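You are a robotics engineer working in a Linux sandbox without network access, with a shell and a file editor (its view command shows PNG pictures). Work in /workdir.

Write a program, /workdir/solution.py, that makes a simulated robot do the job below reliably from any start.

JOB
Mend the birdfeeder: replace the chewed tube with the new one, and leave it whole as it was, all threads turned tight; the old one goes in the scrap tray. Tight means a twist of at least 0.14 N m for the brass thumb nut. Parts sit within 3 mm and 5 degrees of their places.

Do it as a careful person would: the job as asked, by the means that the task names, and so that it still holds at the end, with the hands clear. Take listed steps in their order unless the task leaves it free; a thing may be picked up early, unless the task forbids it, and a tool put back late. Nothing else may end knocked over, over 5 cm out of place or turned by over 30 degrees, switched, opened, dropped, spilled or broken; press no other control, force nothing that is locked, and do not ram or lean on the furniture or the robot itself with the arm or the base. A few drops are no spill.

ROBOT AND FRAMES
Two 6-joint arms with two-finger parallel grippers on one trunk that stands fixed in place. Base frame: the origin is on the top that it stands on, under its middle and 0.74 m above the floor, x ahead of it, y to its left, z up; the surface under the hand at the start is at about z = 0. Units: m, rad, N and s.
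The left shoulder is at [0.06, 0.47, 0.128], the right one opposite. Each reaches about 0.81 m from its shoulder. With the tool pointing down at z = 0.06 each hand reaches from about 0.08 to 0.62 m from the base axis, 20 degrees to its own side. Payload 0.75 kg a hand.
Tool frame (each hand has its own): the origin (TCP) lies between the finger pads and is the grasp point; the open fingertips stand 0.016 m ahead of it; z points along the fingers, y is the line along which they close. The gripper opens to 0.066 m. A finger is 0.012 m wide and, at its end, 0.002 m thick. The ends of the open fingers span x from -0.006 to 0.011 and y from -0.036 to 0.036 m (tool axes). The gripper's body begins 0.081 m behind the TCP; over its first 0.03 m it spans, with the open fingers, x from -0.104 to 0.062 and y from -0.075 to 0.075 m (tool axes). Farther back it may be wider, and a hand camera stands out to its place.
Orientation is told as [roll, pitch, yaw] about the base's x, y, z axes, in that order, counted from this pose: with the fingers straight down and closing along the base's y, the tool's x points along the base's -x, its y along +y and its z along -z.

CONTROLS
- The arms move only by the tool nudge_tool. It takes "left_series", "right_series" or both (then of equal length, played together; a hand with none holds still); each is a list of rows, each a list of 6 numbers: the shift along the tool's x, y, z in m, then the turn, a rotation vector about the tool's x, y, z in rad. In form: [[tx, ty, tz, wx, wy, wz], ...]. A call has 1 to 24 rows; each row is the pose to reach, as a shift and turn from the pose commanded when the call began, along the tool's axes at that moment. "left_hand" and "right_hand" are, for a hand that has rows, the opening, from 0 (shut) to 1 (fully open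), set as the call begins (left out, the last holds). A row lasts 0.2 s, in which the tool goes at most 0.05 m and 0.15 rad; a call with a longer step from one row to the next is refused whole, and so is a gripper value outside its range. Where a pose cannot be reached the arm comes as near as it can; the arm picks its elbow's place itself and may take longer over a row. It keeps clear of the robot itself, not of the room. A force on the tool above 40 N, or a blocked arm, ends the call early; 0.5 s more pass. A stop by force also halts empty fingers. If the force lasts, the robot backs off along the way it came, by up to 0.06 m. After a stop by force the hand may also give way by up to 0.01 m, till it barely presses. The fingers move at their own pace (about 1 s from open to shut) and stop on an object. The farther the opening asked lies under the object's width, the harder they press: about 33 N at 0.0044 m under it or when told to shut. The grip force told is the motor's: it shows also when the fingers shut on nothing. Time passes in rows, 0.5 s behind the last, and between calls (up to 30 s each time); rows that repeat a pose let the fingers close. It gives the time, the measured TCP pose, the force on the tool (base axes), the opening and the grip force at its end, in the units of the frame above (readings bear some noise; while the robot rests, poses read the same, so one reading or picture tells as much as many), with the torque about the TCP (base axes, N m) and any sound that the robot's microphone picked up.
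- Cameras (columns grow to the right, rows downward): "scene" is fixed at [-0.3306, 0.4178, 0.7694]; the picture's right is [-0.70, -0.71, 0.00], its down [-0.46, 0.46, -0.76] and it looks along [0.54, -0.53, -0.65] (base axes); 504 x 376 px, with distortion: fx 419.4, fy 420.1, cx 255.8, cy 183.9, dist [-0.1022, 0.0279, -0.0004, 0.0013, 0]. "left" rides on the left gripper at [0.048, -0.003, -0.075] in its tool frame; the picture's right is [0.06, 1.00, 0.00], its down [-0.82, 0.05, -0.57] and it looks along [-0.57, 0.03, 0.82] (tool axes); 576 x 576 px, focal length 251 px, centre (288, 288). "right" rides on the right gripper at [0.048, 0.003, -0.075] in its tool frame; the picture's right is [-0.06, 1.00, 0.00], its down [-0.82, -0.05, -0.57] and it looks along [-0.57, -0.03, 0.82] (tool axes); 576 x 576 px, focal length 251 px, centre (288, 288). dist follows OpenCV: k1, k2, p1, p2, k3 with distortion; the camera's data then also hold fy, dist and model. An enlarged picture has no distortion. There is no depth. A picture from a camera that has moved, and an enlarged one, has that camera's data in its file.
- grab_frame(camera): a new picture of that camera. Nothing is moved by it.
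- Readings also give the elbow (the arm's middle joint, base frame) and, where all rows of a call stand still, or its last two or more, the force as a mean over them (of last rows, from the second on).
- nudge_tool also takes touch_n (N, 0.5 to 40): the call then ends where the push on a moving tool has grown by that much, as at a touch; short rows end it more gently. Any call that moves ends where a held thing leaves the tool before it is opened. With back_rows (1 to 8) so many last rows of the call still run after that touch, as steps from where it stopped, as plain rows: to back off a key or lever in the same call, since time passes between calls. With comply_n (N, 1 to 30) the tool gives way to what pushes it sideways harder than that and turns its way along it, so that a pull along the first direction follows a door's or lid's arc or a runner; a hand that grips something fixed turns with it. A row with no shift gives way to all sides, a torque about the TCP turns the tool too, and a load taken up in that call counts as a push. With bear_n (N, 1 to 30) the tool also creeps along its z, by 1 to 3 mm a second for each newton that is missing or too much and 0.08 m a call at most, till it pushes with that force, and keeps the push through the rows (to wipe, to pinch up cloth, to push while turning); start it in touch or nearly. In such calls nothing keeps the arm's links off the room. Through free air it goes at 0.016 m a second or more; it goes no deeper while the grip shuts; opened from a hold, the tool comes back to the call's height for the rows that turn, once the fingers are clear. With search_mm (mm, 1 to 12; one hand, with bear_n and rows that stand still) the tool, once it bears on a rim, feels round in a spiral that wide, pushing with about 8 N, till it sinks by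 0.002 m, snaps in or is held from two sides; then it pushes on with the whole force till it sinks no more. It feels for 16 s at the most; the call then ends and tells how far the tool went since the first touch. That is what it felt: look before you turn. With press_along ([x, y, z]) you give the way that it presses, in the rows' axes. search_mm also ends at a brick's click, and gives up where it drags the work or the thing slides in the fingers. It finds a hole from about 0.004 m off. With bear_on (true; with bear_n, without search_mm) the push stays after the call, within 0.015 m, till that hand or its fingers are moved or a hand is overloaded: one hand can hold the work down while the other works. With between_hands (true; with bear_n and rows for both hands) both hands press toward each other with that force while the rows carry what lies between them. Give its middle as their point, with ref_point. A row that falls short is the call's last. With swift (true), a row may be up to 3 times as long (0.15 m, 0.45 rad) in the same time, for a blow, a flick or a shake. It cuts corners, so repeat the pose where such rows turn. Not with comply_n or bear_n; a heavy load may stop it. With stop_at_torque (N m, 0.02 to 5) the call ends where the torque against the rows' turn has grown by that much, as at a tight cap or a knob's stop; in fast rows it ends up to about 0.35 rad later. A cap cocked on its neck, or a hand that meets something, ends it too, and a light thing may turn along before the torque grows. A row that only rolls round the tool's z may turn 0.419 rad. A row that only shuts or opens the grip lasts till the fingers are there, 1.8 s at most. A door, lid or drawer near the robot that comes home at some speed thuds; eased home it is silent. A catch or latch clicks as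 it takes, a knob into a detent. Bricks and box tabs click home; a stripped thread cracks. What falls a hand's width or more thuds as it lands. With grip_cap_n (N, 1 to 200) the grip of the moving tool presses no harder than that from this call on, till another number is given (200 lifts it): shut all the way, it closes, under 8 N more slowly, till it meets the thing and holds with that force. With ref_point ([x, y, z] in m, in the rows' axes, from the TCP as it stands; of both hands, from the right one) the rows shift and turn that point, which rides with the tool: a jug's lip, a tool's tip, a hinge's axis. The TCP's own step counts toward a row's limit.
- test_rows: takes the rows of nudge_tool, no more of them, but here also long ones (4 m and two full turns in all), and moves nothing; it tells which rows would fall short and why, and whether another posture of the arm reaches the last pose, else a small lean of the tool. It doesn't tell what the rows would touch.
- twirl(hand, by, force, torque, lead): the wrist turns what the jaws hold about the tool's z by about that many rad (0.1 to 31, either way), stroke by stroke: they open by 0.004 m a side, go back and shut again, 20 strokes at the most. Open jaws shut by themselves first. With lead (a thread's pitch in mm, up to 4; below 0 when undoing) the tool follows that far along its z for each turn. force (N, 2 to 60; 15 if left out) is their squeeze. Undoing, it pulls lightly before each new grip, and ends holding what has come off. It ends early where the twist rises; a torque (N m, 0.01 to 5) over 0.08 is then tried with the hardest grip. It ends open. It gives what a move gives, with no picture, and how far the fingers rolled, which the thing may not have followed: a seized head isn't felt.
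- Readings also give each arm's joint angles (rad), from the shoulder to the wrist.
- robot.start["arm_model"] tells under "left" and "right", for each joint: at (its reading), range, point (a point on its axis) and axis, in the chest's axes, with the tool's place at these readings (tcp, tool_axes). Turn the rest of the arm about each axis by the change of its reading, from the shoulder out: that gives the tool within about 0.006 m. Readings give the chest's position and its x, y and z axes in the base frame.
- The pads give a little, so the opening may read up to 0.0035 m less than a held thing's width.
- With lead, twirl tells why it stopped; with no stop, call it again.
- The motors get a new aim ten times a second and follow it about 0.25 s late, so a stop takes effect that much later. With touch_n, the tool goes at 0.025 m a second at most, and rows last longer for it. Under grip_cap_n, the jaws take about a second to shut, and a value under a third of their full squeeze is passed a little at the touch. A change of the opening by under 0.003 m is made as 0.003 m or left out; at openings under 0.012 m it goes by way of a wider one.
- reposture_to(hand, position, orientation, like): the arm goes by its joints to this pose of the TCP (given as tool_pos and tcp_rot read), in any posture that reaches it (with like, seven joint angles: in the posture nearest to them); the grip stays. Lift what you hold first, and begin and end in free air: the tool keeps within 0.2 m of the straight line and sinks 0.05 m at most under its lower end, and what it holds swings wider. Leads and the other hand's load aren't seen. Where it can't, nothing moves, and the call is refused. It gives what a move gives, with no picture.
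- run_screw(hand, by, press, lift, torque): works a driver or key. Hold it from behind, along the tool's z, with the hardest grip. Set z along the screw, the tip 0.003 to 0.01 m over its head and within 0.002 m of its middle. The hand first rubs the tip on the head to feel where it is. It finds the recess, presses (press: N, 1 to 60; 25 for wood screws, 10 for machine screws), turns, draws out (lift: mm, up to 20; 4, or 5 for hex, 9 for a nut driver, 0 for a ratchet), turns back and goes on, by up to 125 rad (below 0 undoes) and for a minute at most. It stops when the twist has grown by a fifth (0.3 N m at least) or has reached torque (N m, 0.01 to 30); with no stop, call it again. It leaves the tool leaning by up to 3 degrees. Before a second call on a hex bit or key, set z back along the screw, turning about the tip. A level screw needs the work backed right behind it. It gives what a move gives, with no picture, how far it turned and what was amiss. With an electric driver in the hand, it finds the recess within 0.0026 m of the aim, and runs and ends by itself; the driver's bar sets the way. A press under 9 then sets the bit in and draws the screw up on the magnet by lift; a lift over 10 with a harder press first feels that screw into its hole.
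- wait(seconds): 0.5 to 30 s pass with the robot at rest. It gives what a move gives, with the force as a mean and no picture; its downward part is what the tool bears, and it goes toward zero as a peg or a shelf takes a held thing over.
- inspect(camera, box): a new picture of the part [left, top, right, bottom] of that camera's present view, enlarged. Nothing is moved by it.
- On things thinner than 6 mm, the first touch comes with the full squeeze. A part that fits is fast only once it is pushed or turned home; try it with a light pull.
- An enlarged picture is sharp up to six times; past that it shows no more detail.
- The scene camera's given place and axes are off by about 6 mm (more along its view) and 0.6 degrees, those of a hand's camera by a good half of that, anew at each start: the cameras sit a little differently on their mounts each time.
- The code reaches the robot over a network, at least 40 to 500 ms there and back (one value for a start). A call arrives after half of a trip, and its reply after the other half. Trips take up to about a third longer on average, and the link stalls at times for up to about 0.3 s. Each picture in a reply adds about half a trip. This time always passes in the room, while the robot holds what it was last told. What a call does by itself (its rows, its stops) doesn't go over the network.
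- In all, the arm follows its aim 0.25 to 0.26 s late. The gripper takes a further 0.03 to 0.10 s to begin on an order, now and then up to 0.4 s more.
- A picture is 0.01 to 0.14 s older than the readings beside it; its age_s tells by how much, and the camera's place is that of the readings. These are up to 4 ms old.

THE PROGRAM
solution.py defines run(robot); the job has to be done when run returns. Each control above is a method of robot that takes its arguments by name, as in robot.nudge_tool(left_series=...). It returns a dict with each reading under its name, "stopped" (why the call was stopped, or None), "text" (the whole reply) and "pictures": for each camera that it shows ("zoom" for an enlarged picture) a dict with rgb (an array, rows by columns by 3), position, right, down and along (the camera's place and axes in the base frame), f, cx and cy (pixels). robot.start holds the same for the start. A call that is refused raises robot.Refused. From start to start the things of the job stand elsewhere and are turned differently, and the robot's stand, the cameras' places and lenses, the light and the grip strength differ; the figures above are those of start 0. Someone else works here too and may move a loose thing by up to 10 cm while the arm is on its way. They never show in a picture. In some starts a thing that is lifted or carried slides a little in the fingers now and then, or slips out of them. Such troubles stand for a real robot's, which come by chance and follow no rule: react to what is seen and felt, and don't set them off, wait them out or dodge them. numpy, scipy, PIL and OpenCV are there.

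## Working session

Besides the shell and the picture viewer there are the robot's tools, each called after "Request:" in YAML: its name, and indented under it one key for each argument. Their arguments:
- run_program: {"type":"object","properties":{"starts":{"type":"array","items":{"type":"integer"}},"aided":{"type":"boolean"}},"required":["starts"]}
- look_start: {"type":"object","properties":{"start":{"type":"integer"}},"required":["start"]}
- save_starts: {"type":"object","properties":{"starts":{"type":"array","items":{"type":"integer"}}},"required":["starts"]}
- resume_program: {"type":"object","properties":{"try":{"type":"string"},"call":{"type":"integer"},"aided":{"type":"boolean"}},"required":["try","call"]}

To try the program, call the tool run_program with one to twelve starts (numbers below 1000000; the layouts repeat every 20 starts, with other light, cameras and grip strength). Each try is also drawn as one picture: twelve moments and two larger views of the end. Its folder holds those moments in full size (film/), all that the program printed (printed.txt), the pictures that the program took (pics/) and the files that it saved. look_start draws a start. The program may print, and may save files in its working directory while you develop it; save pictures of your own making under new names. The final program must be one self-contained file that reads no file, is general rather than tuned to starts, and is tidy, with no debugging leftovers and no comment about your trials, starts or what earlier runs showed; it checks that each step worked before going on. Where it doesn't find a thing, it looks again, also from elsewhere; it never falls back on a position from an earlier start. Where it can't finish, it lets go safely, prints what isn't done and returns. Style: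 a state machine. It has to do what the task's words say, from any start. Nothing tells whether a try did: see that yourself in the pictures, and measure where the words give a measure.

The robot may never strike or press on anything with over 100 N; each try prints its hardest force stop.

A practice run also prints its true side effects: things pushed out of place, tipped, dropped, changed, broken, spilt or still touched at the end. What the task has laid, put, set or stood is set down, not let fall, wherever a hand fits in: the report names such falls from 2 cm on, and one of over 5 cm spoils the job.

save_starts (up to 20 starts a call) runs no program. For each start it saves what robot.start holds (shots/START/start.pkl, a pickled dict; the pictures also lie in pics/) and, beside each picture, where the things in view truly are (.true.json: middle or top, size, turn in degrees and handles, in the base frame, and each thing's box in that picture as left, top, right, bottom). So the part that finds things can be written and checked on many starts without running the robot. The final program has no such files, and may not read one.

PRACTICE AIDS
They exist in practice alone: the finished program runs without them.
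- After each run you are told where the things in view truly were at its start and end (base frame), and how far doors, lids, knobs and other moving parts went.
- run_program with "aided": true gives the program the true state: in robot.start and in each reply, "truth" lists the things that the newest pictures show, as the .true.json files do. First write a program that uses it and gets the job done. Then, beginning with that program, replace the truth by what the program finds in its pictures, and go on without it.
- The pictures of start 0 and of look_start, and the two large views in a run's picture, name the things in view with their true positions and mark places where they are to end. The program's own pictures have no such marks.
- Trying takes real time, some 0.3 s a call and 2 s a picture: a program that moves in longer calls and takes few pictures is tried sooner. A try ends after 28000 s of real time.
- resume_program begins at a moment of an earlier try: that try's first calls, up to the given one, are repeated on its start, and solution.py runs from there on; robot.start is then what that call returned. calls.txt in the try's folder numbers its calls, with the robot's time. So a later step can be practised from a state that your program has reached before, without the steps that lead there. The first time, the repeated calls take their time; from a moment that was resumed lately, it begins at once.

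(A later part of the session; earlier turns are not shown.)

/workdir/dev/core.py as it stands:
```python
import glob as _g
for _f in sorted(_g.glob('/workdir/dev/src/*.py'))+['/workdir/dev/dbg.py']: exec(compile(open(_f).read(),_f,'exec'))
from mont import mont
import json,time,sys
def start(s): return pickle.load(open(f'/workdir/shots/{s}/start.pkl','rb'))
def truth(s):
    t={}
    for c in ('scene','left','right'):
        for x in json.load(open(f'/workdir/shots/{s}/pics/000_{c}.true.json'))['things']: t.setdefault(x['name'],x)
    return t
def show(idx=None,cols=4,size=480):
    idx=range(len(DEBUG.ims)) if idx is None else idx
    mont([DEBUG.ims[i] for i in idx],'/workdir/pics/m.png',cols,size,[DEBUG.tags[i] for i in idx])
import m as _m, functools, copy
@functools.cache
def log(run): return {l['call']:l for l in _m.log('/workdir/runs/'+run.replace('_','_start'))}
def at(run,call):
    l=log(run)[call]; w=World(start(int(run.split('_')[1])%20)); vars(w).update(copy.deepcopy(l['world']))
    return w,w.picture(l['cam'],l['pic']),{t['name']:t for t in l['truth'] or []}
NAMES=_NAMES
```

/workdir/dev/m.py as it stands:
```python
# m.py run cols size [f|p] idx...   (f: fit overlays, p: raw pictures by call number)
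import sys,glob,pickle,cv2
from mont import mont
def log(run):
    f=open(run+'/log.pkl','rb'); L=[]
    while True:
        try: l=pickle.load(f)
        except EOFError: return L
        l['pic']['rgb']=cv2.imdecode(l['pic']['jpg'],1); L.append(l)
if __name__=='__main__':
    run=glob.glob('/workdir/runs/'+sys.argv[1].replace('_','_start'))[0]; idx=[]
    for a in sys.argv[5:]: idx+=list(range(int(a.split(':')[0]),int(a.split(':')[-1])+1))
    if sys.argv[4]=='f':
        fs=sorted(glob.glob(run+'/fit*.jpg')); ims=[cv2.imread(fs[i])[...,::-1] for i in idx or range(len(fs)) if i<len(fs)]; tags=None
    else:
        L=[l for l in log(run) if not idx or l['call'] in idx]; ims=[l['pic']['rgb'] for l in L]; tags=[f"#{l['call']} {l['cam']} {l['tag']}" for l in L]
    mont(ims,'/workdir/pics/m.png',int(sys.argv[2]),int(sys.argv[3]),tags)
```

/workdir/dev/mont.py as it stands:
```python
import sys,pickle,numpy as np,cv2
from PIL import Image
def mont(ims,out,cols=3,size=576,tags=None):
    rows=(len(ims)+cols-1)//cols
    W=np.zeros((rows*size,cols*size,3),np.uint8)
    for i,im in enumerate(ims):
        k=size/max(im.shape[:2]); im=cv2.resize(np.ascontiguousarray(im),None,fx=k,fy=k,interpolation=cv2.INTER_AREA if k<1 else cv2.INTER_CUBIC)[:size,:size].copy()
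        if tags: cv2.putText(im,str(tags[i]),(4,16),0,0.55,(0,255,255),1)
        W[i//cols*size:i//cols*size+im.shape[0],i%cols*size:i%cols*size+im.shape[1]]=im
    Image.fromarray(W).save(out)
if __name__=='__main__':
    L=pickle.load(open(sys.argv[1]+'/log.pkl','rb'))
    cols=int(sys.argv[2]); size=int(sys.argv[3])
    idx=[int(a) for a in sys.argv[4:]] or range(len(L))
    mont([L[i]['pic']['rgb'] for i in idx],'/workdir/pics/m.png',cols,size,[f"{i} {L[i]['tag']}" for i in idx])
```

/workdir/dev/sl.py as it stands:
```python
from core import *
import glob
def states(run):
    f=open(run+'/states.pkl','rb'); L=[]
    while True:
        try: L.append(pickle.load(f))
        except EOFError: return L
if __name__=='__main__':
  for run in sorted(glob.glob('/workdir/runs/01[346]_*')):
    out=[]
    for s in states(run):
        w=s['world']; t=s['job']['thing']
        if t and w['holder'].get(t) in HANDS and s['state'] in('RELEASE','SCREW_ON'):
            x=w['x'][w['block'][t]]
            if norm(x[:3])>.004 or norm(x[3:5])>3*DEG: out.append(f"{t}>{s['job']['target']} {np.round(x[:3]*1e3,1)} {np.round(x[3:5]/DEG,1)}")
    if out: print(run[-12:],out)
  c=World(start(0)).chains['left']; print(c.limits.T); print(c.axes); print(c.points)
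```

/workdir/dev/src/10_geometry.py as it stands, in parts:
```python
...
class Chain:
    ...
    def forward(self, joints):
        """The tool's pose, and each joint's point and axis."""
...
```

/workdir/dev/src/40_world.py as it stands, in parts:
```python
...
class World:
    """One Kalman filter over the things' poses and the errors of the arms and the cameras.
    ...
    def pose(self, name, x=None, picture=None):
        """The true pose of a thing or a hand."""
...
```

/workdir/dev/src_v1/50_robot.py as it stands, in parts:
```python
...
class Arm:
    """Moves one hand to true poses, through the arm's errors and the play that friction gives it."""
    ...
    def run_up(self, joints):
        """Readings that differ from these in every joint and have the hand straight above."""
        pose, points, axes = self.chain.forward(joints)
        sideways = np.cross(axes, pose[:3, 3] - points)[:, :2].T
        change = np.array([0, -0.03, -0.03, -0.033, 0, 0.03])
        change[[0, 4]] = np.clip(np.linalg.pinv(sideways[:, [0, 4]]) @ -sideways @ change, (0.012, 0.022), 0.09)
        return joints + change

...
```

```bash
cd /workdir/dev; cat src/59_job.py; cat f1.py
```

```text
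# ---------------------------------------------------------------- the job

State = enum.Enum("State", "SURVEY CALIBRATE CHOOSE SEARCH REACH GRASP UNSCREW LIFT CARRY LOWER RELEASE "
                           "SCREW_ON TIGHTEN INSPECT RECOVER GIVE_UP WITHDRAW END")

THREAD_LENGTH = 0.004
MOST_TROUBLES = 12


class Job:
    """The state machine. Each state is a method that checks its own work and gives the next state.

    The work is a series of errands, in each of which one arm brings one part to the table, the tray or the dish.
    """

    def __init__(self, robot):
        self.rig = Rig(robot)
        self.world, self.scout = self.rig.world, Scout(self.rig)
        self.planner = self.fitter = self.scrapper = None
        self.arm = self.thing = self.target = self.goal = self.hold = None
        self.perch_yaw, self.tight, self.lost, self.troubles = 0.0, False, None, 0

    def run(self):
        state = State.SURVEY
        while state is not State.END:
            DEBUG.state(self, state)
            try:
                state = getattr(self, state.name.lower())()
            except (Trouble, self.rig.robot.Refused) as trouble:
                print(f"{state.name}: {trouble}")
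                DEBUG.note("TROUBLE", trouble)
                state = self.after_trouble(state, trouble)
        print("Not done: " + "; ".join(self.undone()) if self.undone() else "The feeder is mended.")

    def after_trouble(self, state, trouble):
        self.troubles += 1
        self.lost = getattr(trouble, "thing", self.lost)
        if state in (State.GIVE_UP, State.WITHDRAW):
            return State(state.value + 1)
        if state is State.SEARCH or self.troubles > MOST_TROUBLES:
            return State.GIVE_UP
        return State.SURVEY if state in (State.SURVEY, State.CALIBRATE) else State.RECOVER

    def undone(self):
        places = {"old": "tray", "new": "dish", "roof": "dish", "nut": "dish"}
        return [f"the {NAMES[thing]} is not in its place" for thing, place in places.items()
                if self.world.holder.get(thing) != place] + ["the thumb nut is not tightened"] * (not self.tight)

    # -- what the states share

    def feeder(self):
        return ["dish"] + self.world.held_by("dish")

    def seat_error(self, thing):
        """How far a part is off the rod's axis, how far above its seat, and how much it leans."""
        pose = inv(self.world.pose("dish")) @ self.world.pose(thing)
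        return norm(pose[:2, 3]), pose[2, 3] - PARTS[thing].seat, lean(pose)

    def stand_by(self, arm, distance=0.22, height=0.19, tilt=0.5):
        """Bring a hand to where it sees the feeder from its own side."""
        dish = self.world.pose("dish")[:3, 3]
        goal = arm.over(dish + distance * unit((arm.chain.shoulder - dish) * (1, 1, 0)) + UP * height, tilt=tilt)
        if norm(goal - arm.pose) > 0.05 or norm((goal - arm.pose)[:3, 3]) > 0.015:
            arm.travel(goal, CRUISE, gap=WIDE_OPEN)

    def mid_roll(self):
        """The fitter's roll over the feeder about which half turns keep the hand off the trunk."""
        dish = self.world.pose("dish")[:3, 3]
        return np.clip(wrapped(self.fitter.facing(dish) - heading(dish)), -1.1, 1.1)

    def watch(self):
        """Look at the errand's part, at the feeder with both hands. Either may have shifted since the last look."""
        world, thing = self.world, self.thing
        at_feeder = self.seat_error(thing)[0] < 0.05
        others = [other for other in self.feeder() if other != thing and at_feeder]
        hands = sorted(HANDS, key=lambda hand: hand != self.arm.hand)[:1 + at_feeder]
        for slack in (1, 4):
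            if at_feeder:
                world.loosen("dish", slack * spread(2, 0))
            world.loosen(thing, slack * {None: spread(2, 0), "dish": spread(0.2, 0.4, 0.2), "tray": spread(2, 0)}
                         .get(world.holder[thing], spread(1, 1, 1.5, thing in TUBES)))
            seen = {name for hand in hands for name in self.scout.look(hand, [thing] + others)}
            if thing in seen and (len(seen) > 1 or not at_feeder):
                return
        raise Missing("dish" if thing in seen or (at_feeder and not seen) else thing)

    def goals(self):
        """The poses at which the errand's part may end."""
        if self.target is None:
            return [frame(self.planner.parking(self.arm, self.thing)) @ spin for spin in YAWS]
        height = PARTS[self.thing].seat if self.target == "dish" else 0.004
        place = apply(self.world.pose(self.target), UP * height)
        if self.thing == "new":
            return [upright(place, place[2], self.perch_yaw + half_turn) for half_turn in (0, np.pi)]
        return [frame(place) @ spin for spin in YAWS]

    def hand_goal(self, height):
        """The hand's pose that holds the part so far above its goal."""
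        grasp = inv(self.world.pose(self.thing)) @ self.arm.pose
        return raised(self.world.pose(self.target) @ self.goal @ grasp, height)

    def close_fingers(self):
        width = self.arm.grip(0)
        if abs(width - PARTS[self.thing].width) > (0.0022 if self.thing == "nut" else 0.004):
            raise Trouble(f"the fingers closed to {width / MM:.1f} mm instead of on the {NAMES[self.thing]}")

    def press(self, depth):
        self.arm.move(raised(self.arm.pose, -depth), step=0.004, bear=True)

    def grip_nut(self, way):
        """Take the nut on the rod afresh, with room in the wrist for half a turn that way."""
        arm, part, roll = self.arm, PARTS["nut"], self.mid_roll() - way * np.pi / 2
        arm.grip(part.opening)
        if self.world.holder["nut"] != "dish":
            self.hand_over("dish")
        arm.roll(roll - arm.rolled)
        self.watch()
        arm.settle(arm.over(apply(self.world.pose("nut"), UP * (part.height + part.pinch[2])), roll), 0.0013)
        self.close_fingers()

    def hand_over(self, holder):
        """Count the errand's part as standing on that holder from now on."""
        pose = self.world.pose(self.thing)
        level = upright(pose[:2, 3], pose[2, 3] if holder else 0, heading(pose[:, 0]))
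        self.world.put(self.thing, level, spread(1.5, 1, holder == "dish", 3 * (self.thing in TUBES)), holder)

    # -- the states

    def survey(self):
        """Find the feeder, the tray and the new tube, and map the bare table."""
        world, pictures = self.world, []
        world.put("dish", np.eye(4), spread(0, 0))
        for thing, deviations in (("old", spread(1, 0.2)), ("roof", spread(0.5, 0.3, 0.1)),
                                  ("nut", spread(0.3, 0.3, 0.1))):
            world.put(thing, frame(UP * PARTS[thing].seat), deviations, "dish")
        self.scout.go_to(LOOKOUTS[1])
        for hand, arm in self.rig.arms.items():
            world.see(self.rig.picture(hand, arm.pose[:3, 3], 0.05), [hand])
        pictures += [self.rig.picture(camera) for camera in CAMERAS]
        self.scout.go_to(LOOKOUTS[0])
        self.scout.find("dish")
        for camera in CAMERAS:
            pictures.append(self.rig.picture(camera))
            for score, pose, picture in self.scout.sightings(pictures[-1:], "dish", world.pose("dish")[:2, 3], 0.12)[:1]:
                if score > LEAST_SCORE["dish"]:
                    world.glimpse(picture, "dish", pose)
                    self.scout.look(camera, self.feeder())
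        self.scout.find("tray")
        self.scout.find("new")
        self.scrapper, self.fitter = sorted(
            self.rig.arms.values(), key=lambda arm: norm(arm.chain.shoulder - world.pose("tray")[:3, 3]))
        self.planner = Planner(world, Table(world, pictures))
        return State.CALIBRATE

    def calibrate(self):
        """See the feeder from several poses of both hands, which tells where the hands truly are."""
        seen = []
        for arm in (self.scrapper, self.fitter):
            for view in ((0.12, 0.25, 0.0), (0.22, 0.19, 0.5)):
                self.stand_by(arm, *view)
                seen += self.scout.look(arm.hand, self.feeder())
        self.world.find_perches([self.scout.close_up(hand, "old") for hand in HANDS], "old")
        for swing in (1.4, 0, -1.4):
            goal = self.fitter.over(apply(self.world.pose("dish"), UP * CRUISE), self.mid_roll() - swing)
            self.fitter.travel(goal, CRUISE)
            seen += self.scout.look(self.fitter.hand, ["roof", "nut", "dish"])
        if seen.count("nut") < 5:
            raise Missing("dish")
        return State.CHOOSE

    def choose(self):
        """Choose the next errand from where the parts are."""
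        on_dish = self.world.held_by("dish")
        if self.world.holder["old"] != "tray":
            errands = [(thing, None) for thing in ("nut", "roof") if thing in on_dish] + [("old", "tray")]
        else:
            errands = [(thing, "dish") for thing in ("new", "roof", "nut") if thing not in on_dish]
        if not errands:
            return State.INSPECT
        self.thing, self.target = errands[0]
        self.arm = self.scrapper if self.thing == "old" else self.fitter
        return State.REACH

    def search(self):
        self.scout.find(self.lost)
        self.lost = None
        return State.CARRY if self.world.held_by(self.arm.hand) else State.CHOOSE

    def reach(self):
        """Bring the open hand over the part and see that it is still there."""
        world, arm, thing = self.world, self.arm, self.thing
        self.stand_by(self.fitter if arm is self.scrapper else self.scrapper)
        if thing == "nut" and world.holder["nut"] == "dish":
            arm.travel(arm.over(apply(world.pose("nut"), UP * 0.06), self.mid_roll() + np.pi / 2), CRUISE)
            return State.SCREW_ON if self.target == "dish" else State.UNSCREW
        self.hold = self.planner.grasp(arm, thing, self.goals(), (0,) if thing == "nut" else (0, 10, 20, 30, 40))
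        arm.travel(raised(world.pose(thing) @ self.hold, 0.09), CRUISE, gap=WIDE_OPEN)
        self.watch()
        arm.move(raised(world.pose(thing) @ self.hold, 0.04), gap=PARTS[thing].opening)
        self.watch()
        return State.GRASP

    def grasp(self):
        world, arm, thing = self.world, self.arm, self.thing
        arm.settle(raised(world.pose(thing) @ self.hold, 0.036), 0.002)
        arm.move(world.pose(thing) @ self.hold, step=0.006)
        self.watch()
        arm.settle(world.pose(thing) @ self.hold, 0.0025 if thing in TUBES else 0.0012)
        if thing == "old" and world.holder[thing] == "dish":
            self.perch_yaw = heading(world.pose(thing)[:, 0])
        self.close_fingers()
        return State.LIFT

    def unscrew(self):
        """Undo the nut by half turns, bearing on it so that the feeder stays put, till it has stopped rising."""
        spare = 3
        for _ in range(24):
            self.grip_nut(-1)
            risen = self.seat_error("nut")[1]
            DEBUG.note("   risen", risen * 1e3, DEBUG.true("nut"), DEBUG.true("dish"))
            slow = 0.5 * (risen < 0.0007)
            self.press(0.009 if slow else 0.003)
            if slow:
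                self.arm.roll(-slow, 0.1)
            self.arm.roll(slow - np.pi)
            self.arm.ease()
            spare -= risen > THREAD_LENGTH - 0.0008
            if not spare:
                return State.LIFT
        raise Trouble("the thumb nut does not come undone")

    def lift(self):
        """Draw the part straight up and see that it came."""
        world, arm, thing = self.world, self.arm, self.thing
        world.put(thing, world.pose(thing), spread(1.5, 1, 2, 2 * (thing in TUBES)), arm.hand)
        arm.move(raised(arm.pose, OVER_THE_ROD - world.pose(thing)[2, 3]), step=0.012)
        self.watch()
        return State.CARRY

    def carry(self):
        """Bring the part over its goal."""
        world, arm, thing = self.world, self.arm, self.thing
        roll = self.mid_roll() - np.pi / 2 if (thing, self.target) == ("nut", "dish") else 0
        effort, goal = self.planner.placing(arm, thing, inv(world.pose(thing)) @ arm.pose, self.goals(), roll)
        self.goal = inv(world.pose(self.target)) @ goal
        over = self.hand_goal(OVER_THE_ROD - goal[2, 3])
        arm.travel(over, over[2, 3])
        self.watch()
        return State.LOWER

    def lower(self):
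        """Line the part up, set it down and see that it went all the way."""
        world, arm, thing, part = self.world, self.arm, self.thing, PARTS[self.thing]
        if self.target != "dish":
            arm.move(self.hand_goal(0.02))
            self.watch()
            arm.move(self.hand_goal(-0.004), step=0.004, bear=True)
            return State.RELEASE
        hover = part.entry - part.seat + 0.004
        if thing == "new":
            arm.move(self.hand_goal(hover + 0.015), step=0.02)
            self.watch()
        for _ in range(3):
            if not arm.settle(self.hand_goal(hover), part.tolerance, (inv(arm.pose) @ world.pose(thing))[:3, 3]):
                break
            self.watch()
        rest = THREAD_LENGTH * (thing == "nut")
        arm.move(self.hand_goal(rest - 0.003), step=0.002 if thing == "nut" else 0.004, bear=True)
        self.watch()
        aside, above, _ = self.seat_error(thing)
        DEBUG.say("   seat", aside * 1e3, above * 1e3, _ / DEG, DEBUG.true(thing))
        if aside > 0.0028 or above > rest + (0.001 if thing == "nut" else 0.002):
            raise Trouble(f"the {NAMES[thing]} did not go into its place")
        if thing != "nut":
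            return State.RELEASE
        grasp = inv(world.pose("nut")) @ arm.pose
        arm.move(*(raised(world.pose("nut"), -0.003) @ inv(spin) @ grasp for spin in YAWS[:9:4]), bear=True)
        arm.ease()
        return State.SCREW_ON

    def release(self):
        """Let go, rise and see that the part stands."""
        self.arm.ease()
        self.arm.grip(PARTS[self.thing].opening)
        self.hand_over(self.target)
        self.arm.move(raised(self.arm.pose, 0.05), step=0.012)
        self.watch()
        return State.CHOOSE

    def screw_on(self):
        """Run the nut down by half turns till it meets the roof."""
        for stroke in range(16):
            self.grip_nut(1)
            above = self.seat_error("nut")[1]
            DEBUG.note("   above", above * 1e3, DEBUG.true("nut"), DEBUG.true("dish"))
            if stroke > 4 and above > THREAD_LENGTH - 0.001:
                break
            near = above < 0.0012
            self.press(0.007 if near else 0.003)
            met = self.arm.roll(np.pi, 0.135 if near else 0.3, stop_at_torque=0.08)
            self.arm.ease()
            if met and near:
                return State.TIGHTEN
        raise Trouble("the thumb nut does not run down its thread")

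    def tighten(self):
        """Turn the nut on in small steps till the twist is well above what counts as tight."""
        self.grip_nut(1)
        self.press(0.01)
        twists = []
        while len(twists) < 30 and not self.tight:
            self.arm.roll(0.06)
            twists.append(self.rig.readings[f"{self.arm.hand}_ft_torque"][2])
            self.tight = len(twists) > 1 and min(twists[-2:]) > 0.27
        DEBUG.say("   twists", twists)
        self.arm.ease()
        self.arm.grip(PARTS["nut"].opening)
        self.arm.move(raised(self.arm.pose, 0.05), step=0.012)
        return State.INSPECT

    def inspect(self):
        """See from both sides that the feeder is whole."""
        for arm in self.rig.arms.values():
            self.stand_by(arm)
        self.world.loosen("dish", spread(2, 0))
        for thing in self.world.held_by("dish"):
            self.world.loosen(thing, spread(0.5, 0.5, 0.5))
        for hand in HANDS:
            self.scout.look(hand, self.feeder())
        DEBUG.say("   final", *(np.array(self.seat_error(t)) * (1e3, 1e3, 1 / DEG) for t in ("new", "roof", "nut")))
        return State.WITHDRAW

    def recover(self):
        """Back off from a step that went wrong, and take the errand up again."""
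        world, arm = self.world, self.arm
        if world.held_by(arm.hand) and self.lost != self.thing and arm.gap > PARTS[self.thing].width / 2:
            arm.move(raised(arm.pose, max(OVER_THE_ROD - world.pose(self.thing)[2, 3], 0)), step=0.012)
            return State.SEARCH if self.lost else State.CARRY
        if world.held_by(arm.hand):
            self.lost = self.thing
            self.hand_over(None)
        arm.grip(max(arm.gap, PARTS[self.thing].opening))
        arm.move(raised(arm.pose, max(CRUISE - arm.pose[2, 3], 0)))
        return State.SEARCH if self.lost else State.CHOOSE

    def give_up(self):
        return State.WITHDRAW

    def withdraw(self):
        self.scout.go_to(LOOKOUTS[1])
        return State.END


def run(robot):
    DEBUG.begin(robot)
    Job(robot).run()
from core import *
def world_at(run,call):
    w,p,T=at(run,call); w.random=np.random.default_rng(0); return w,p,T
ims=[];tags=[]
for t in sys.argv[1].split(','):
  for s in map(int,sys.argv[2].split(',')):
    run=f'019_{s}'; L=log(run)
    calls=lambda tag:[c for c,l in L.items() if l['tag']==f'{tag} {t}']
    if not calls('ZOOM3') or (s,t)==(6,'roof'): continue
    w,pz,T=world_at(run,calls('ZOOM3')[0]); C=np.array(T[NAMES[t]]['centre']); w.put(t,upright(C),spread(1,1))
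    sc=Scout(type('R',(),dict(world=w))); 
    pics=[world_at(run,c)[1] for c in calls('WHOLE1')+calls('WHOLE2')[-1:]]
    zoom={p.camera:p for p in [world_at(run,c)[1] for c in calls('ZOOM1')+calls('ZOOM2')[-1:]]}; zoom['v']=pz
    got=[]; DEBUG.sighted=lambda th,f: got.append(f); t0=time.time(); sc.close_up=lambda c,th,P: zoom[c]
    o=f"{t} {s} t{T[NAMES[t]]['tilt']}"
    if len(sys.argv)>3:
      for se in ((attitudes(t),SEARCH_PITCH[t]),(fallen_attitudes(t,15),SEARCH_PITCH[t]*(1+(t in TUBES)))):
        sc.sightings(pics,t,*se)
        o+=f" [{time.time()-t0:.0f}s "+' '.join(f"{p.camera[0]}{x*100+12:.0f}{'*' if norm(middle_of(t,P)-C)<.035 else ''}" for x,P,p in got[-1][:4])+']'
    for c in zoom:
        r=sc.examine(t,upright(C),c); x,Q,_=got[-1][0]; o+=f" | {c[0]}{x*100:.0f} {lean(Q)/DEG:.0f}/{heading(Q[:,2])/DEG:.0f}"
    ok=sc.accept(t,Q,pz); Q=w.pose(t)
    o+=f" fit {DEBUG.tags[-1].split(':')[-1]} e{np.round((middle_of(t,Q)-C)*1e3).astype(int)} {lean(Q)/DEG:.0f}/{heading(Q[:,2])/DEG:.0f}"
    ims.append(DEBUG.ims[-1]); tags.append(f'{s} {t}')
    print(o,flush=True); log.cache_clear(); DEBUG.ims.clear()
pickle.dump((ims,tags),open(f'/tmp/f1_{sys.argv[1]}.pkl','wb'))
```

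View /workdir/pics/m.png

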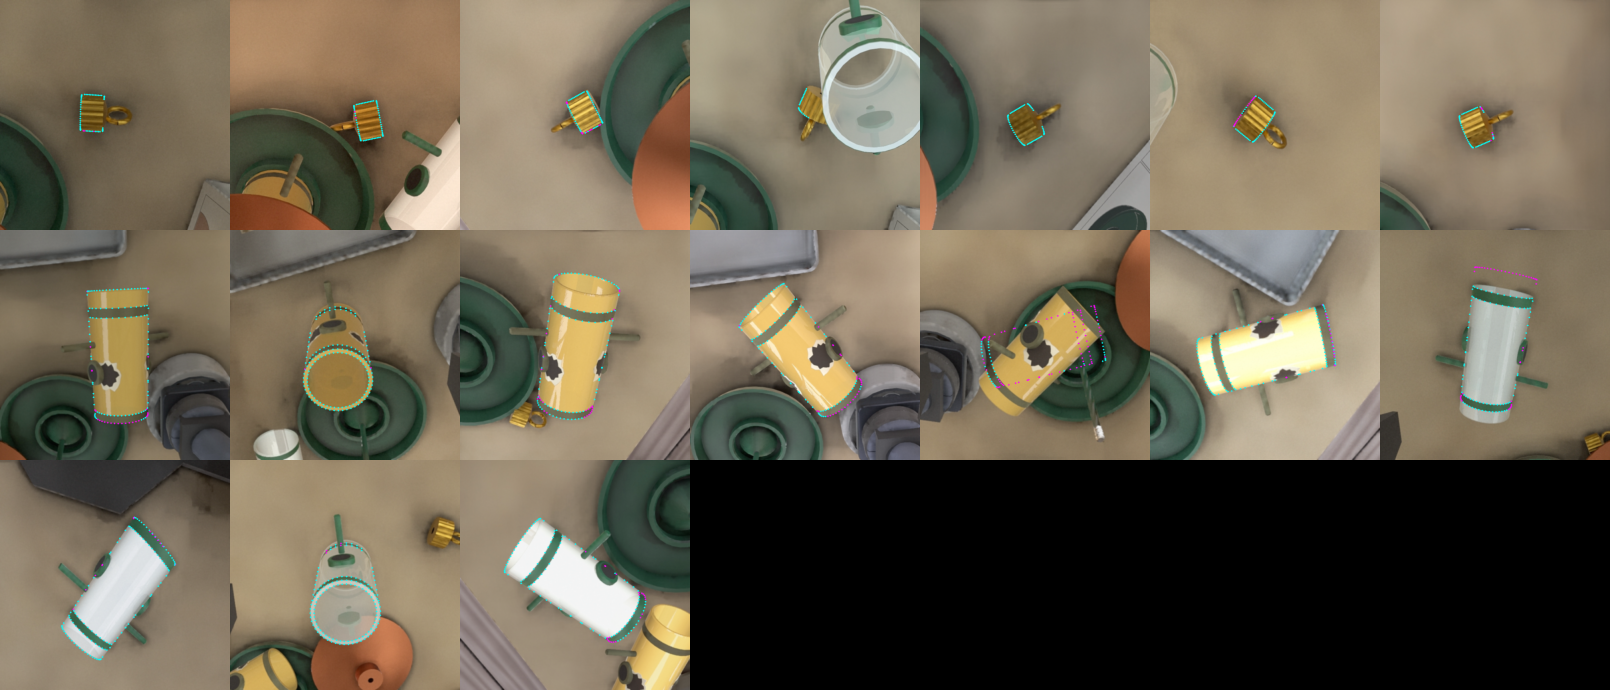

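```bash
cd /workdir/dev; cat /tmp/b.txt | tail -2; cat dbg.py; cat mk.sh final.sh e0.py; cat e10.py; cat res.py; cat core.py; cat src_v1/55_scout.py
```

```text
new 13 t0 [5s l59* r48* s31* r25] [178s r44 l44 l43 r43] | l64 0/0 | r69 0/0 | s67 0/0 | v71 0/0 fit 0.97 e[ 2 -2  1] 0/103
new 19 t90 [5s ] [198s l64* s49* r46* l44] | l57 90/-66 | r57 90/114 | s55 90/114 | v61 90/114 fit 0.84 e[ 4  5 -1] 90/114


import pickle
np.set_printoptions(precision=4, suppress=True, linewidth=220)
_NAMES={'new':'new tube','old':'chewed tube','roof':'feeder roof','nut':'brass thumb nut','dish':'feeder dish','tray':'scrap tray'}
class _Debug:
    def __init__(s): s.ims=[]; s.tags=[]; s.save=False; s.n=0; s.verbose=False; s.tag=''; s.truth={}; s.calls=0; s.lines=[]; s.log=[]; s.t=0
    def note(s,*a):
        s.lines.append(' '.join(str(np.round(x,1)) if isinstance(x,np.ndarray) else f'{x:.3f}' if isinstance(x,float) else str(x) for x in a))
        if s.save: open('notes.txt','a').write(s.lines[-1]+'\n')
        elif s.verbose: print(s.lines[-1])
    def say(s,*a):
        s.note(*a)
        if not s.verbose: print(s.lines[-1])
    def begin(s,robot):
        s.save=True
        for t in robot.start.get('truth') or []: s.truth[t['name']]=t
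    def state(s,job,state):
        s.tag=f'{state.name} {job.thing}'; w=job.world; e=''
        if job.thing:
            P=w.pose(job.thing); e=f"est {np.round(apply(P,UP*SIZES[job.thing][1]/2)*1e3,1)} y{heading(P[:,0])/DEG:.0f} t{lean(P)/DEG:.1f} dish {np.round(w.pose('dish')[:2,3]*1e3,1)} {s.true(job.thing)} {s.true('dish')}"
        s.note('==',s.tag,f'>{job.target} c{s.calls} t{s.t:.0f}',e)
        pickle.dump(dict(call=s.calls,state=state.name,world={k:v for k,v in vars(w).items() if k!='chains'},room=job.planner and job.planner.table.room.astype(np.float16),
            job={k:(v.hand if isinstance(v,Arm) else v) for k,v in vars(job).items() if k not in('rig','world','scout','planner')}),open('states.pkl','ab'))
    def true(s,n):
        t=s.truth.get(_NAMES[n])
        return f"{n}:{[round(v*1e3) for v in t['centre']]} y{t.get('yaw')} t{t.get('tilt')}" if t else n+':?'
    def called(s,rig,control,arguments,reply):
        s.calls+=1; s.t=reply.get('time_s',s.t)
        for t in reply.get('truth') or []: s.truth[t['name']]=t
        if 'camera' in arguments:
            pic=dict(list(reply['pictures'].values())[0]); pic['jpg']=cv2.imencode('.jpg',pic.pop('rgb'),[1,97,cv2.IMWRITE_JPEG_SAMPLING_FACTOR,cv2.IMWRITE_JPEG_SAMPLING_FACTOR_444])[1]
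            w=rig.world
            if s.save: pickle.dump(dict(call=s.calls,tag=s.tag,cam=arguments['camera'],pic=pic,truth=reply.get('truth'),world={k:v for k,v in vars(w).items() if k!='chains'}),open('log.pkl','ab'))
            s.note(f'#{s.calls}',control,arguments)
            return
        for h in HANDS:
            if arguments.get('hand')==h or h+'_series' in arguments:
                s.note(f'#{s.calls} t{s.t}',control,h,{k:(len(v) if 'series' in k else round(v,3) if isinstance(v,float) else v) for k,v in arguments.items()},'p',rig.world.pose(h)[:3,3]*1e3,'roll',float(rig.world.joints[h][5]),'F',reply[h+'_force'],'T',reply[h+'_ft_torque'],'gap',f"{reply[h+'_finger_gap']*1e3:.1f}",reply[h+'_gripper_force'],'STOP '+str(reply['stopped']) if reply['stopped'] else '')
        extra=[l for l in reply['text'].split('\n') if not l.startswith(('left_','right_','left joints allow','right joints allow','time_s','chest'))]
        if extra: s.note('      text:',' | '.join(extra)[:600])
    def sighted(s,thing,found):
        for score,pose,picture in found[:5]: s.note('   sighting',thing,picture.camera,float(score),middle_of(thing,pose)*1e3,f'lean {lean(pose)/DEG:.0f} to {heading(pose[:,2])/DEG:.0f}')
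    def matched(s,picture,edges,chosen,found,shares):
        im=np.clip(255*(picture.rgb/255)**.8,0,255).astype(np.uint8).copy()
        px=np.concatenate([e['pixels'] for e in edges])
        for p,f in zip(px,found): cv2.circle(im,(int(round(p[0]*8)),int(round(p[1]*8))),12,(0,255,255) if f else (255,0,255),-1,cv2.LINE_AA,3)
        tag=f"{s.n} #{s.calls} {s.tag} "+' '.join(f'{k}:{v:.2f}' for k,v in shares.items())
        s.note('   match',picture.camera,tag)
        if s.save:
            cv2.putText(im,tag,(4,16),0,.6,(255,255,0)); cv2.imwrite(f'fit{s.n:03d}.jpg',im[...,::-1])
        else: s.ims.append(im); s.tags.append(tag)
        s.n+=1
DEBUG=_Debug()
#!/bin/bash
cat /workdir/dev/src/[1-5]*.py /workdir/dev/dbg.py /workdir/dev/$1 > /workdir/solution.py; python3 -m py_compile /workdir/solution.py && rm -rf /workdir/__pycache__
#!/bin/bash
# the tidy, self-contained program
cat /workdir/dev/src/[0-5]*.py | grep -v 'DEBUG\.' > /workdir/solution.py
python3 -m py_compile /workdir/solution.py && rm -rf /workdir/__pycache__; wc -l /workdir/solution.py

def run(robot):
    DEBUG.begin(robot); job=Job(robot); w=job.world; rig=job.rig
    rnd=np.random.default_rng(int(abs(robot.start['left_tool_pos'][0])*1e4))
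    def carry():
        a,t=job.arm,job.thing
        _,goal=job.planner.placing(a,t,inv(w.pose(t))@a.pose,job.goals()); job.goal=inv(w.pose(job.target))@goal
        over=job.hand_goal(OVER_THE_ROD-goal[2,3]); s=rnd.uniform(.1,.7); p0=a.pose
        a.move(between(p0,over,s))
        try: a.move(frame(unit(over[:3,3]-p0[:3,3])*.07)@a.pose,gap=WIDE_OPEN,step=.025)
        except Trouble: pass
        rig.call('wait',seconds=4)
        def C(): return np.array(DEBUG.truth[_NAMES[t]]['centre'])
        for k,lo in enumerate((None,LOOKOUTS[0],LOOKOUTS[1])):
            if lo is not None: job.scout.go_to(lo)
            DEBUG.tag=f'WHOLE{k} {t}'
            cams=CAMERAS if k==2 else HANDS
            for c in cams: rig.picture(c)
            DEBUG.tag=f'ZOOM{k} {t}'
            for c in cams: rig.picture(c,C(),np.hypot(SIZES[t][0],SIZES[t][1]/2)+.02)
        b=min(rig.arms.values(),key=lambda b:norm(b.chain.shoulder-C())); d=(C()-b.chain.shoulder)*(1,1,0)
        try:
            b.travel(b.over(b.chain.shoulder*(1,1,0)+unit(d)*np.clip(norm(d)-.08,.2,.36)+UP*.3),.3)
            DEBUG.tag=f'ZOOM3 {t}'; rig.picture(b.hand,C(),np.hypot(SIZES[t][0],SIZES[t][1]/2)+.02)
        except Trouble as e: print(e)
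        print(f'{s:.2f}',DEBUG.true(t))
        w.put(t,upright(C()),spread(1,1),'tray' if t=='old' else None)
        return State.END if t=='new' or (t=='roof' and C()[2]>.06) else State.CHOOSE
    Job.carry=lambda s:carry(); Job.undone=lambda s:["probe"]
    job.run()
# res.py 016_23 STATE nth script : build solution.py for a resume at that state
import sys,base64,zlib,subprocess
from core import *
from sl import states
run,state,nth,script=sys.argv[1:5]
s=[s for s in states('/workdir/runs/'+run.replace('_','_start')) if s['state']==state][int(nth)]
n=int(run.split('_')[1])
import os
st=start(n if os.path.exists(f'/workdir/shots/{n}') else n%20); st.pop('text',None)
for p in st['pictures'].values(): p['rgb']=np.zeros_like(p['rgb'])
blob=base64.b64encode(zlib.compress(pickle.dumps((st,s))))
open('_res.py','w').write(f'''
import base64,zlib
_ST,_S=pickle.loads(zlib.decompress(base64.b64decode({blob!r})))
def resumed(robot):
    DEBUG.begin(robot)
    class R:
        start=_ST
        def __getattr__(s,k): return getattr(robot,k)
    job=Job(R()); vars(job.world).update(_S['world']); job.rig.call('wait',seconds=.5)
    for a in job.rig.arms.values(): a.aim=a.at_ease()
    for k,v in _S['job'].items(): setattr(job,k,job.rig.arms[v] if k in('arm','fitter','scrapper') else v)
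    t=Table.__new__(Table); t.cells=grid(t.PITCH,.8); t.room=_S['room'].astype(float); job.planner=Planner(job.world,t)
    return job
'''+open(script).read())
subprocess.run(['./mk.sh','_res.py']); print('resume at call',s['call'])
import glob as _g
for _f in sorted(_g.glob('/workdir/dev/src/*.py'))+['/workdir/dev/dbg.py']: exec(compile(open(_f).read(),_f,'exec'))
from mont import mont
import json,time,sys
def start(s): return pickle.load(open(f'/workdir/shots/{s}/start.pkl','rb'))
def truth(s):
    t={}
    for c in ('scene','left','right'):
        for x in json.load(open(f'/workdir/shots/{s}/pics/000_{c}.true.json'))['things']: t.setdefault(x['name'],x)
    return t
def show(idx=None,cols=4,size=480):
    idx=range(len(DEBUG.ims)) if idx is None else idx
    mont([DEBUG.ims[i] for i in idx],'/workdir/pics/m.png',cols,size,[DEBUG.tags[i] for i in idx])
import m as _m, functools, copy
@functools.cache
def log(run): return {l['call']:l for l in _m.log('/workdir/runs/'+run.replace('_','_start'))}
def at(run,call):
    l=log(run)[call]; w=World(start(int(run.split('_')[1])%20)); vars(w).update(copy.deepcopy(l['world']))
    return w,w.picture(l['cam'],l['pic']),{t['name']:t for t in l['truth'] or []}
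NAMES=_NAMES


# ---------------------------------------------------------------- finding things

CAMERAS = HANDS + ("scene",)
CRUISE = 0.24

# Where the left hand goes to look round. The right hand mirrors it.
LOOKOUTS = np.array([[0.12, 0.27, 0.3], [0.27, 0.42, 0.31], [0.25, 0.2, 0.31]])


class Scout:
    """Takes the pictures that keep the world up to date."""

    def __init__(self, rig):
        self.rig, self.world = rig, rig.world

    def look(self, camera, things, least=0.45):
        """Enlarge the first of the things and fit them all. Gives those that were seen."""
        return self.world.see(self.close_up(camera, things[0]), things, least)

    def close_up(self, camera, thing):
        radius, height = SIZES[thing]
        middle = apply(self.world.pose(thing), UP * height / 2)
        return self.rig.picture(camera, middle, np.hypot(radius, height / 2) + 0.02)

    def go_to(self, lookout):
        for arm in self.rig.arms.values():
            arm.travel(arm.over(lookout * (1, np.sign(arm.chain.shoulder[1]), 1)), lookout[2])

    def sightings(self, pictures, thing, centre=(0.2, 0), radius=0.65):
        """Where the thing may be in these pictures, likeliest first: (score, pose, picture)."""
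        attitudes = [upright((0, 0), yaw=yaw * DEG) for yaw in (range(-40, 50, 10) if thing == "tray" else [0])]
        things = [thing] + self.world.held_by(thing)
        found = [(score, pose, picture) for picture in pictures for score, pose in
                 self.world.candidates(picture, things, np.array(centre), radius, attitudes)]
        return sorted(found, key=lambda sighting: -sighting[0])

    def confirm(self, thing, pose, picture):
        """Take a close look at a sighting."""
        world = self.world
        before = world.x.copy(), world.cov.copy()
        world.put(thing, pose, spread(40, 0.2 if thing == "dish" else 1, 0, 6 * (thing == "tray")))
        world.perches_known.discard(thing)
        world.glimpse(picture, thing, pose)
        picture = self.close_up(picture.camera, thing)
        if thing not in world.see(picture, [thing] + world.held_by(thing), least=0.55):
            world.x, world.cov = before
            return False
        if thing in TUBES:
            world.find_perches([picture], thing)
        return True

    def find(self, thing):
        """Search the whole table, from where the hands are and then from the lookouts."""
        for lookout in (None, *LOOKOUTS):
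            if lookout is not None:
                self.go_to(lookout)
            for score, pose, picture in self.sightings([self.rig.picture(camera) for camera in CAMERAS], thing)[:3]:
                DEBUG.note("   sighting", thing, picture.camera, float(score), pose[:3, 3] * 1e3)
                if score > LEAST_SCORE[thing] and self.confirm(thing, pose, picture):
                    return
        raise Trouble(f"the {NAMES[thing]} cannot be found")


LEAST_SCORE = {"dish": 0.5, "roof": 0.45, "nut": 0.33, "old": 0.33, "new": 0.33, "tray": 0.62}
```

```bash
cd /workdir/runs; for d in 013_* 014_* 016_*; do f=$(find $d -name notes.txt); n=$(grep -c "out of reach" $f); echo -n "$d:$n "; done; echo; grep -h "text:" $(find 013_* 014_* 016_* -name notes.txt) | sed 's/[0-9.-]\+/N/g' | cut -c1-170 | sort | uniq -c | sort -rn | head -20
cd /workdir/dev; cat > g1.py <<'EOF'
from core import *
import glob
from sl import states
for d in sorted(glob.glob('/workdir/runs/01[346]_*')):
    n=int(d.split('start')[1]); S=states(d); w=World(start(n%20)); T=truth(n%20); o=f'{n:2d}'
    class R: world=w
    leaf=[t for k,t in T.items() if 'leaf' in k]
    for s in S:
        vars(w).update(s['world']); j=s['job']
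        if s['state'] in('LIFT','RELEASE'):
            a=Arm(R,j['arm']); q=a.run_up(a.joints); dlt=a.chain.forward(q)[0][:3,3]-a.chain.forward(a.joints)[0][:3,3]
            o+=f" {j['thing'][:2]}{np.degrees(np.arccos(-a.pose[2,2])):.0f}:{norm(dlt[:2])*1e3:.0f}"
            if s['state']=='RELEASE' and j['target'] is None: o+=str(np.round(a.pose[:2,3]*100).astype(int))
    if leaf: o+=f" leaf{np.round(np.array(leaf[0].get('centre'))[:2]*100).astype(int)} y{leaf[0].get('yaw')}"
    o+=f" new{np.round(np.array(T['new tube']['centre'])[:2]*100).astype(int)}"
    print(o)
print(leaf, list(T))
EOF
python3 g1.py
```

```text
013_start0:0 013_start4:0 014_start1:0 014_start10:0 014_start11:0 014_start19:27 014_start2:0 014_start3:0 014_start4:0 014_start5:0 014_start6:0 014_start7:0 014_start8:0 014_start9:0 016_start12:0 016_start13:0 016_start14:0 016_start15:0 016_start16:0 016_start17:0 016_start18:0 016_start23:0 016_start31:0 016_start39:0 016_start43:0 016_start59:0 
     27       text: right hand out of reach, approached as far as the arm can: row N (row N: the arm would meet the robot's body; short by N m and N rad)
     19       text: stopped in row N (left hand): the torque grew by the amount asked; the commanded pose is now the measured one
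      3       text: stopped in row N (right hand): the torque grew by the amount asked; the commanded pose is now the measured one
      2       text: stopped in row N (left hand): the held thing left the tool; the commanded pose is now the measured one
      1       text: stopped in row N (right hand): the held thing left the tool; the commanded pose is now the measured one
 0 nu1:1 nu3:0[29 41] ro0:1 ro1:0[37 29] ol20:2 ol21:0 ne0:0 ne0:1 ro0:0 ro0:1 nu0:0 leaf[46 -4] y-73.0 new[17 26]
 4 new[ 11 -27]
 1 nu1:1 nu1:0[29 56] ro0:1 ro0:0[36 43] ol30:2 ol31:1 ne0:0 ne0:0 ro0:0 ro1:1 nu0:0 leaf[44  7] y-94.0 new[24 27]
10 nu1:1 nu1:0[28 46] ro0:1 ro0:0[36 34] ol20:1 ol21:0 ne0:0 ne0:1 ro0:0 ro1:1 nu0:0 leaf[43  2] y-80.0 new[11 31]
11 leaf[ 40 -10] y-92.0 new[ 7 18]
19 nu1:1 nu3:0[ 27 -54] ro0:1 ro0:0[ 27 -41] ol20:1 ol21:0 ne10:0 ne11:1 ro0:0 ro0:1 new[ 27 -24]
 2 nu1:1 nu0:0[28 37] ro0:1 ro0:0[35 50] ol20:1 ol21:0 ne0:0 ne0:1 ro0:0 ro0:1 nu0:0 leaf[47  7] y-81.0 new[13 18]
 3 nu1:1 nu0:0[29 53] ro0:1 ro0:0[35 40] ol20:1 ol21:0 ne0:0 ne1:1 ro0:0 ro0:0 ro0:1 nu0:0 leaf[45 -7] y-87.0 new[25 22]
 4 nu2:1 nu4:0[ 26 -38] ro0:1 ro0:0[ 26 -18] ol20:1 ol20:0 ne10:0 ne11:1 ro0:0 ro0:1 nu0:0 new[ 11 -27]
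 5 nu1:1 nu2:0[29 52] ro0:1 ro0:0[34 38] ol20:1 ol20:0 ne0:0 ne0:1 ro0:0 ro0:1 nu0:0 leaf[46 -6] y-78.0 new[21 24]
 6 nu1:1 nu1:0[30 46] ro0:1 ro0:0[37 33] ol20:1 ol21:0 ne0:0 ne0:1 ro0:0 ro1:1 nu0:0 leaf[45 -6] y-74.0 new[21 20]
 7 nu0:1 nu0:0[29 52] ro0:1 ro1:0[36 40] ol20:1 ol21:0 ne0:0 ne0:1 ro0:0 ro0:1 nu0:0 leaf[42  3] y-107.0 new[22 28]
 8 nu1:1 nu3:0[26 25] ro0:1 ro1:0[30 39] ol30:4 ol31:1 ne0:0 ne0:0 ro0:0 ro0:1 nu0:0 leaf[46 10] y-104.0 new[ 7 27]
 9 nu0:1 nu4:0[23 31] ro0:1 ro0:0[36 37] ol20:1 ol21:0 ne0:0 ne0:1 ro0:0 ro1:1 nu0:0 leaf[43  3] y-94.0 new[ 8 19]
12 nu0:1 nu1:0[30 36] ro0:1 ro0:0[38 24] ol20:1 ol21:0 ne0:0 ne0:1 ro0:0 ro0:1 nu0:0 leaf[41 -9] y-79.0 new[15 24]
13 nu0:1 nu1:0[29 39] ro0:1 ro0:0[37 27] ol20:1 ol21:0 ne0:0 ne0:1 ro0:0 ro0:1 nu0:0 leaf[ 42 -10] y-102.0 new[16 24]
14 nu1:1 nu0:0[28 32] ro0:1 ro0:0[41 25] ol20:1 ol21:0 ne0:0 ne0:1 ro0:0 ro0:1 nu0:0 leaf[38 -9] y-85.0 new[11 21]
15 nu1:1 nu0:0[28 40] ro0:1 ro0:0[38 51] ol20:1 leaf[45  9] y-86.0 new[ 7 23]
16 nu1:1 nu0:0[30 42] ro0:1 ro0:0[34 28] ol20:1 ol20:0 ne0:0 ne0:1 ro0:0 ro0:1 nu0:0 leaf[44 -7] y-95.0 new[18 18]
17 nu1:1 nu2:0[30 50] ro0:1 ol20:1 ol21:0 ne0:0 ne0:1 ro0:0 ro1:1 nu0:0 leaf[43  5] y-82.0 new[ 9 21]
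18 nu0:1 nu0:0[25 29] ro0:1 ro0:0[33 41] ol20:1 ol21:0 ne0:0 ne0:1 ro0:0 ro1:1 nu0:0 leaf[39 -2] y-99.0 new[ 6 23]
23 nu0:1 nu1:0[27 50] ro0:1 ro0:0[36 38] ol20:1 ol21:0 ne0:0 ne0:1 ro0:0 ro1:1 nu0:0 leaf[45 -7] y-87.0 new[25 22]
31 nu0:1 nu1:0[26 23] ro0:1 ro1:1[41 24] ol20:1 ol21:0 ne0:0 ne1:1 ro0:1 ro0:1 nu0:0 leaf[ 40 -10] y-92.0 new[ 7 18]
39 nu0:1 nu6:0[ 13 -25] ro0:1 ro2:0[ 27 -36] ol19:1 ol20:0 ne10:0 ne10:1 ro0:0 ro0:1 nu0:0 new[ 27 -24]
43 nu1:1 nu1:0[29 50] ro0:1 ro0:0[37 37] ol20:1 ol21:0 ne0:0 ne0:1 ro0:0 ro0:1 nu0:0 leaf[45 -7] y-87.0 new[25 22]
59 nu1:1 nu5:0[ 13 -25] ro0:1 ro1:0[ 27 -36] ol20:1 ol21:0 ne0:0 ne0:1 ro0:0 ro0:1 nu0:0 new[ 27 -24]
[] ['new tube', 'feeder roof', 'brass thumb nut', 'chewed tube', 'scrap', 'feeder dish', 'scrap tray']
```

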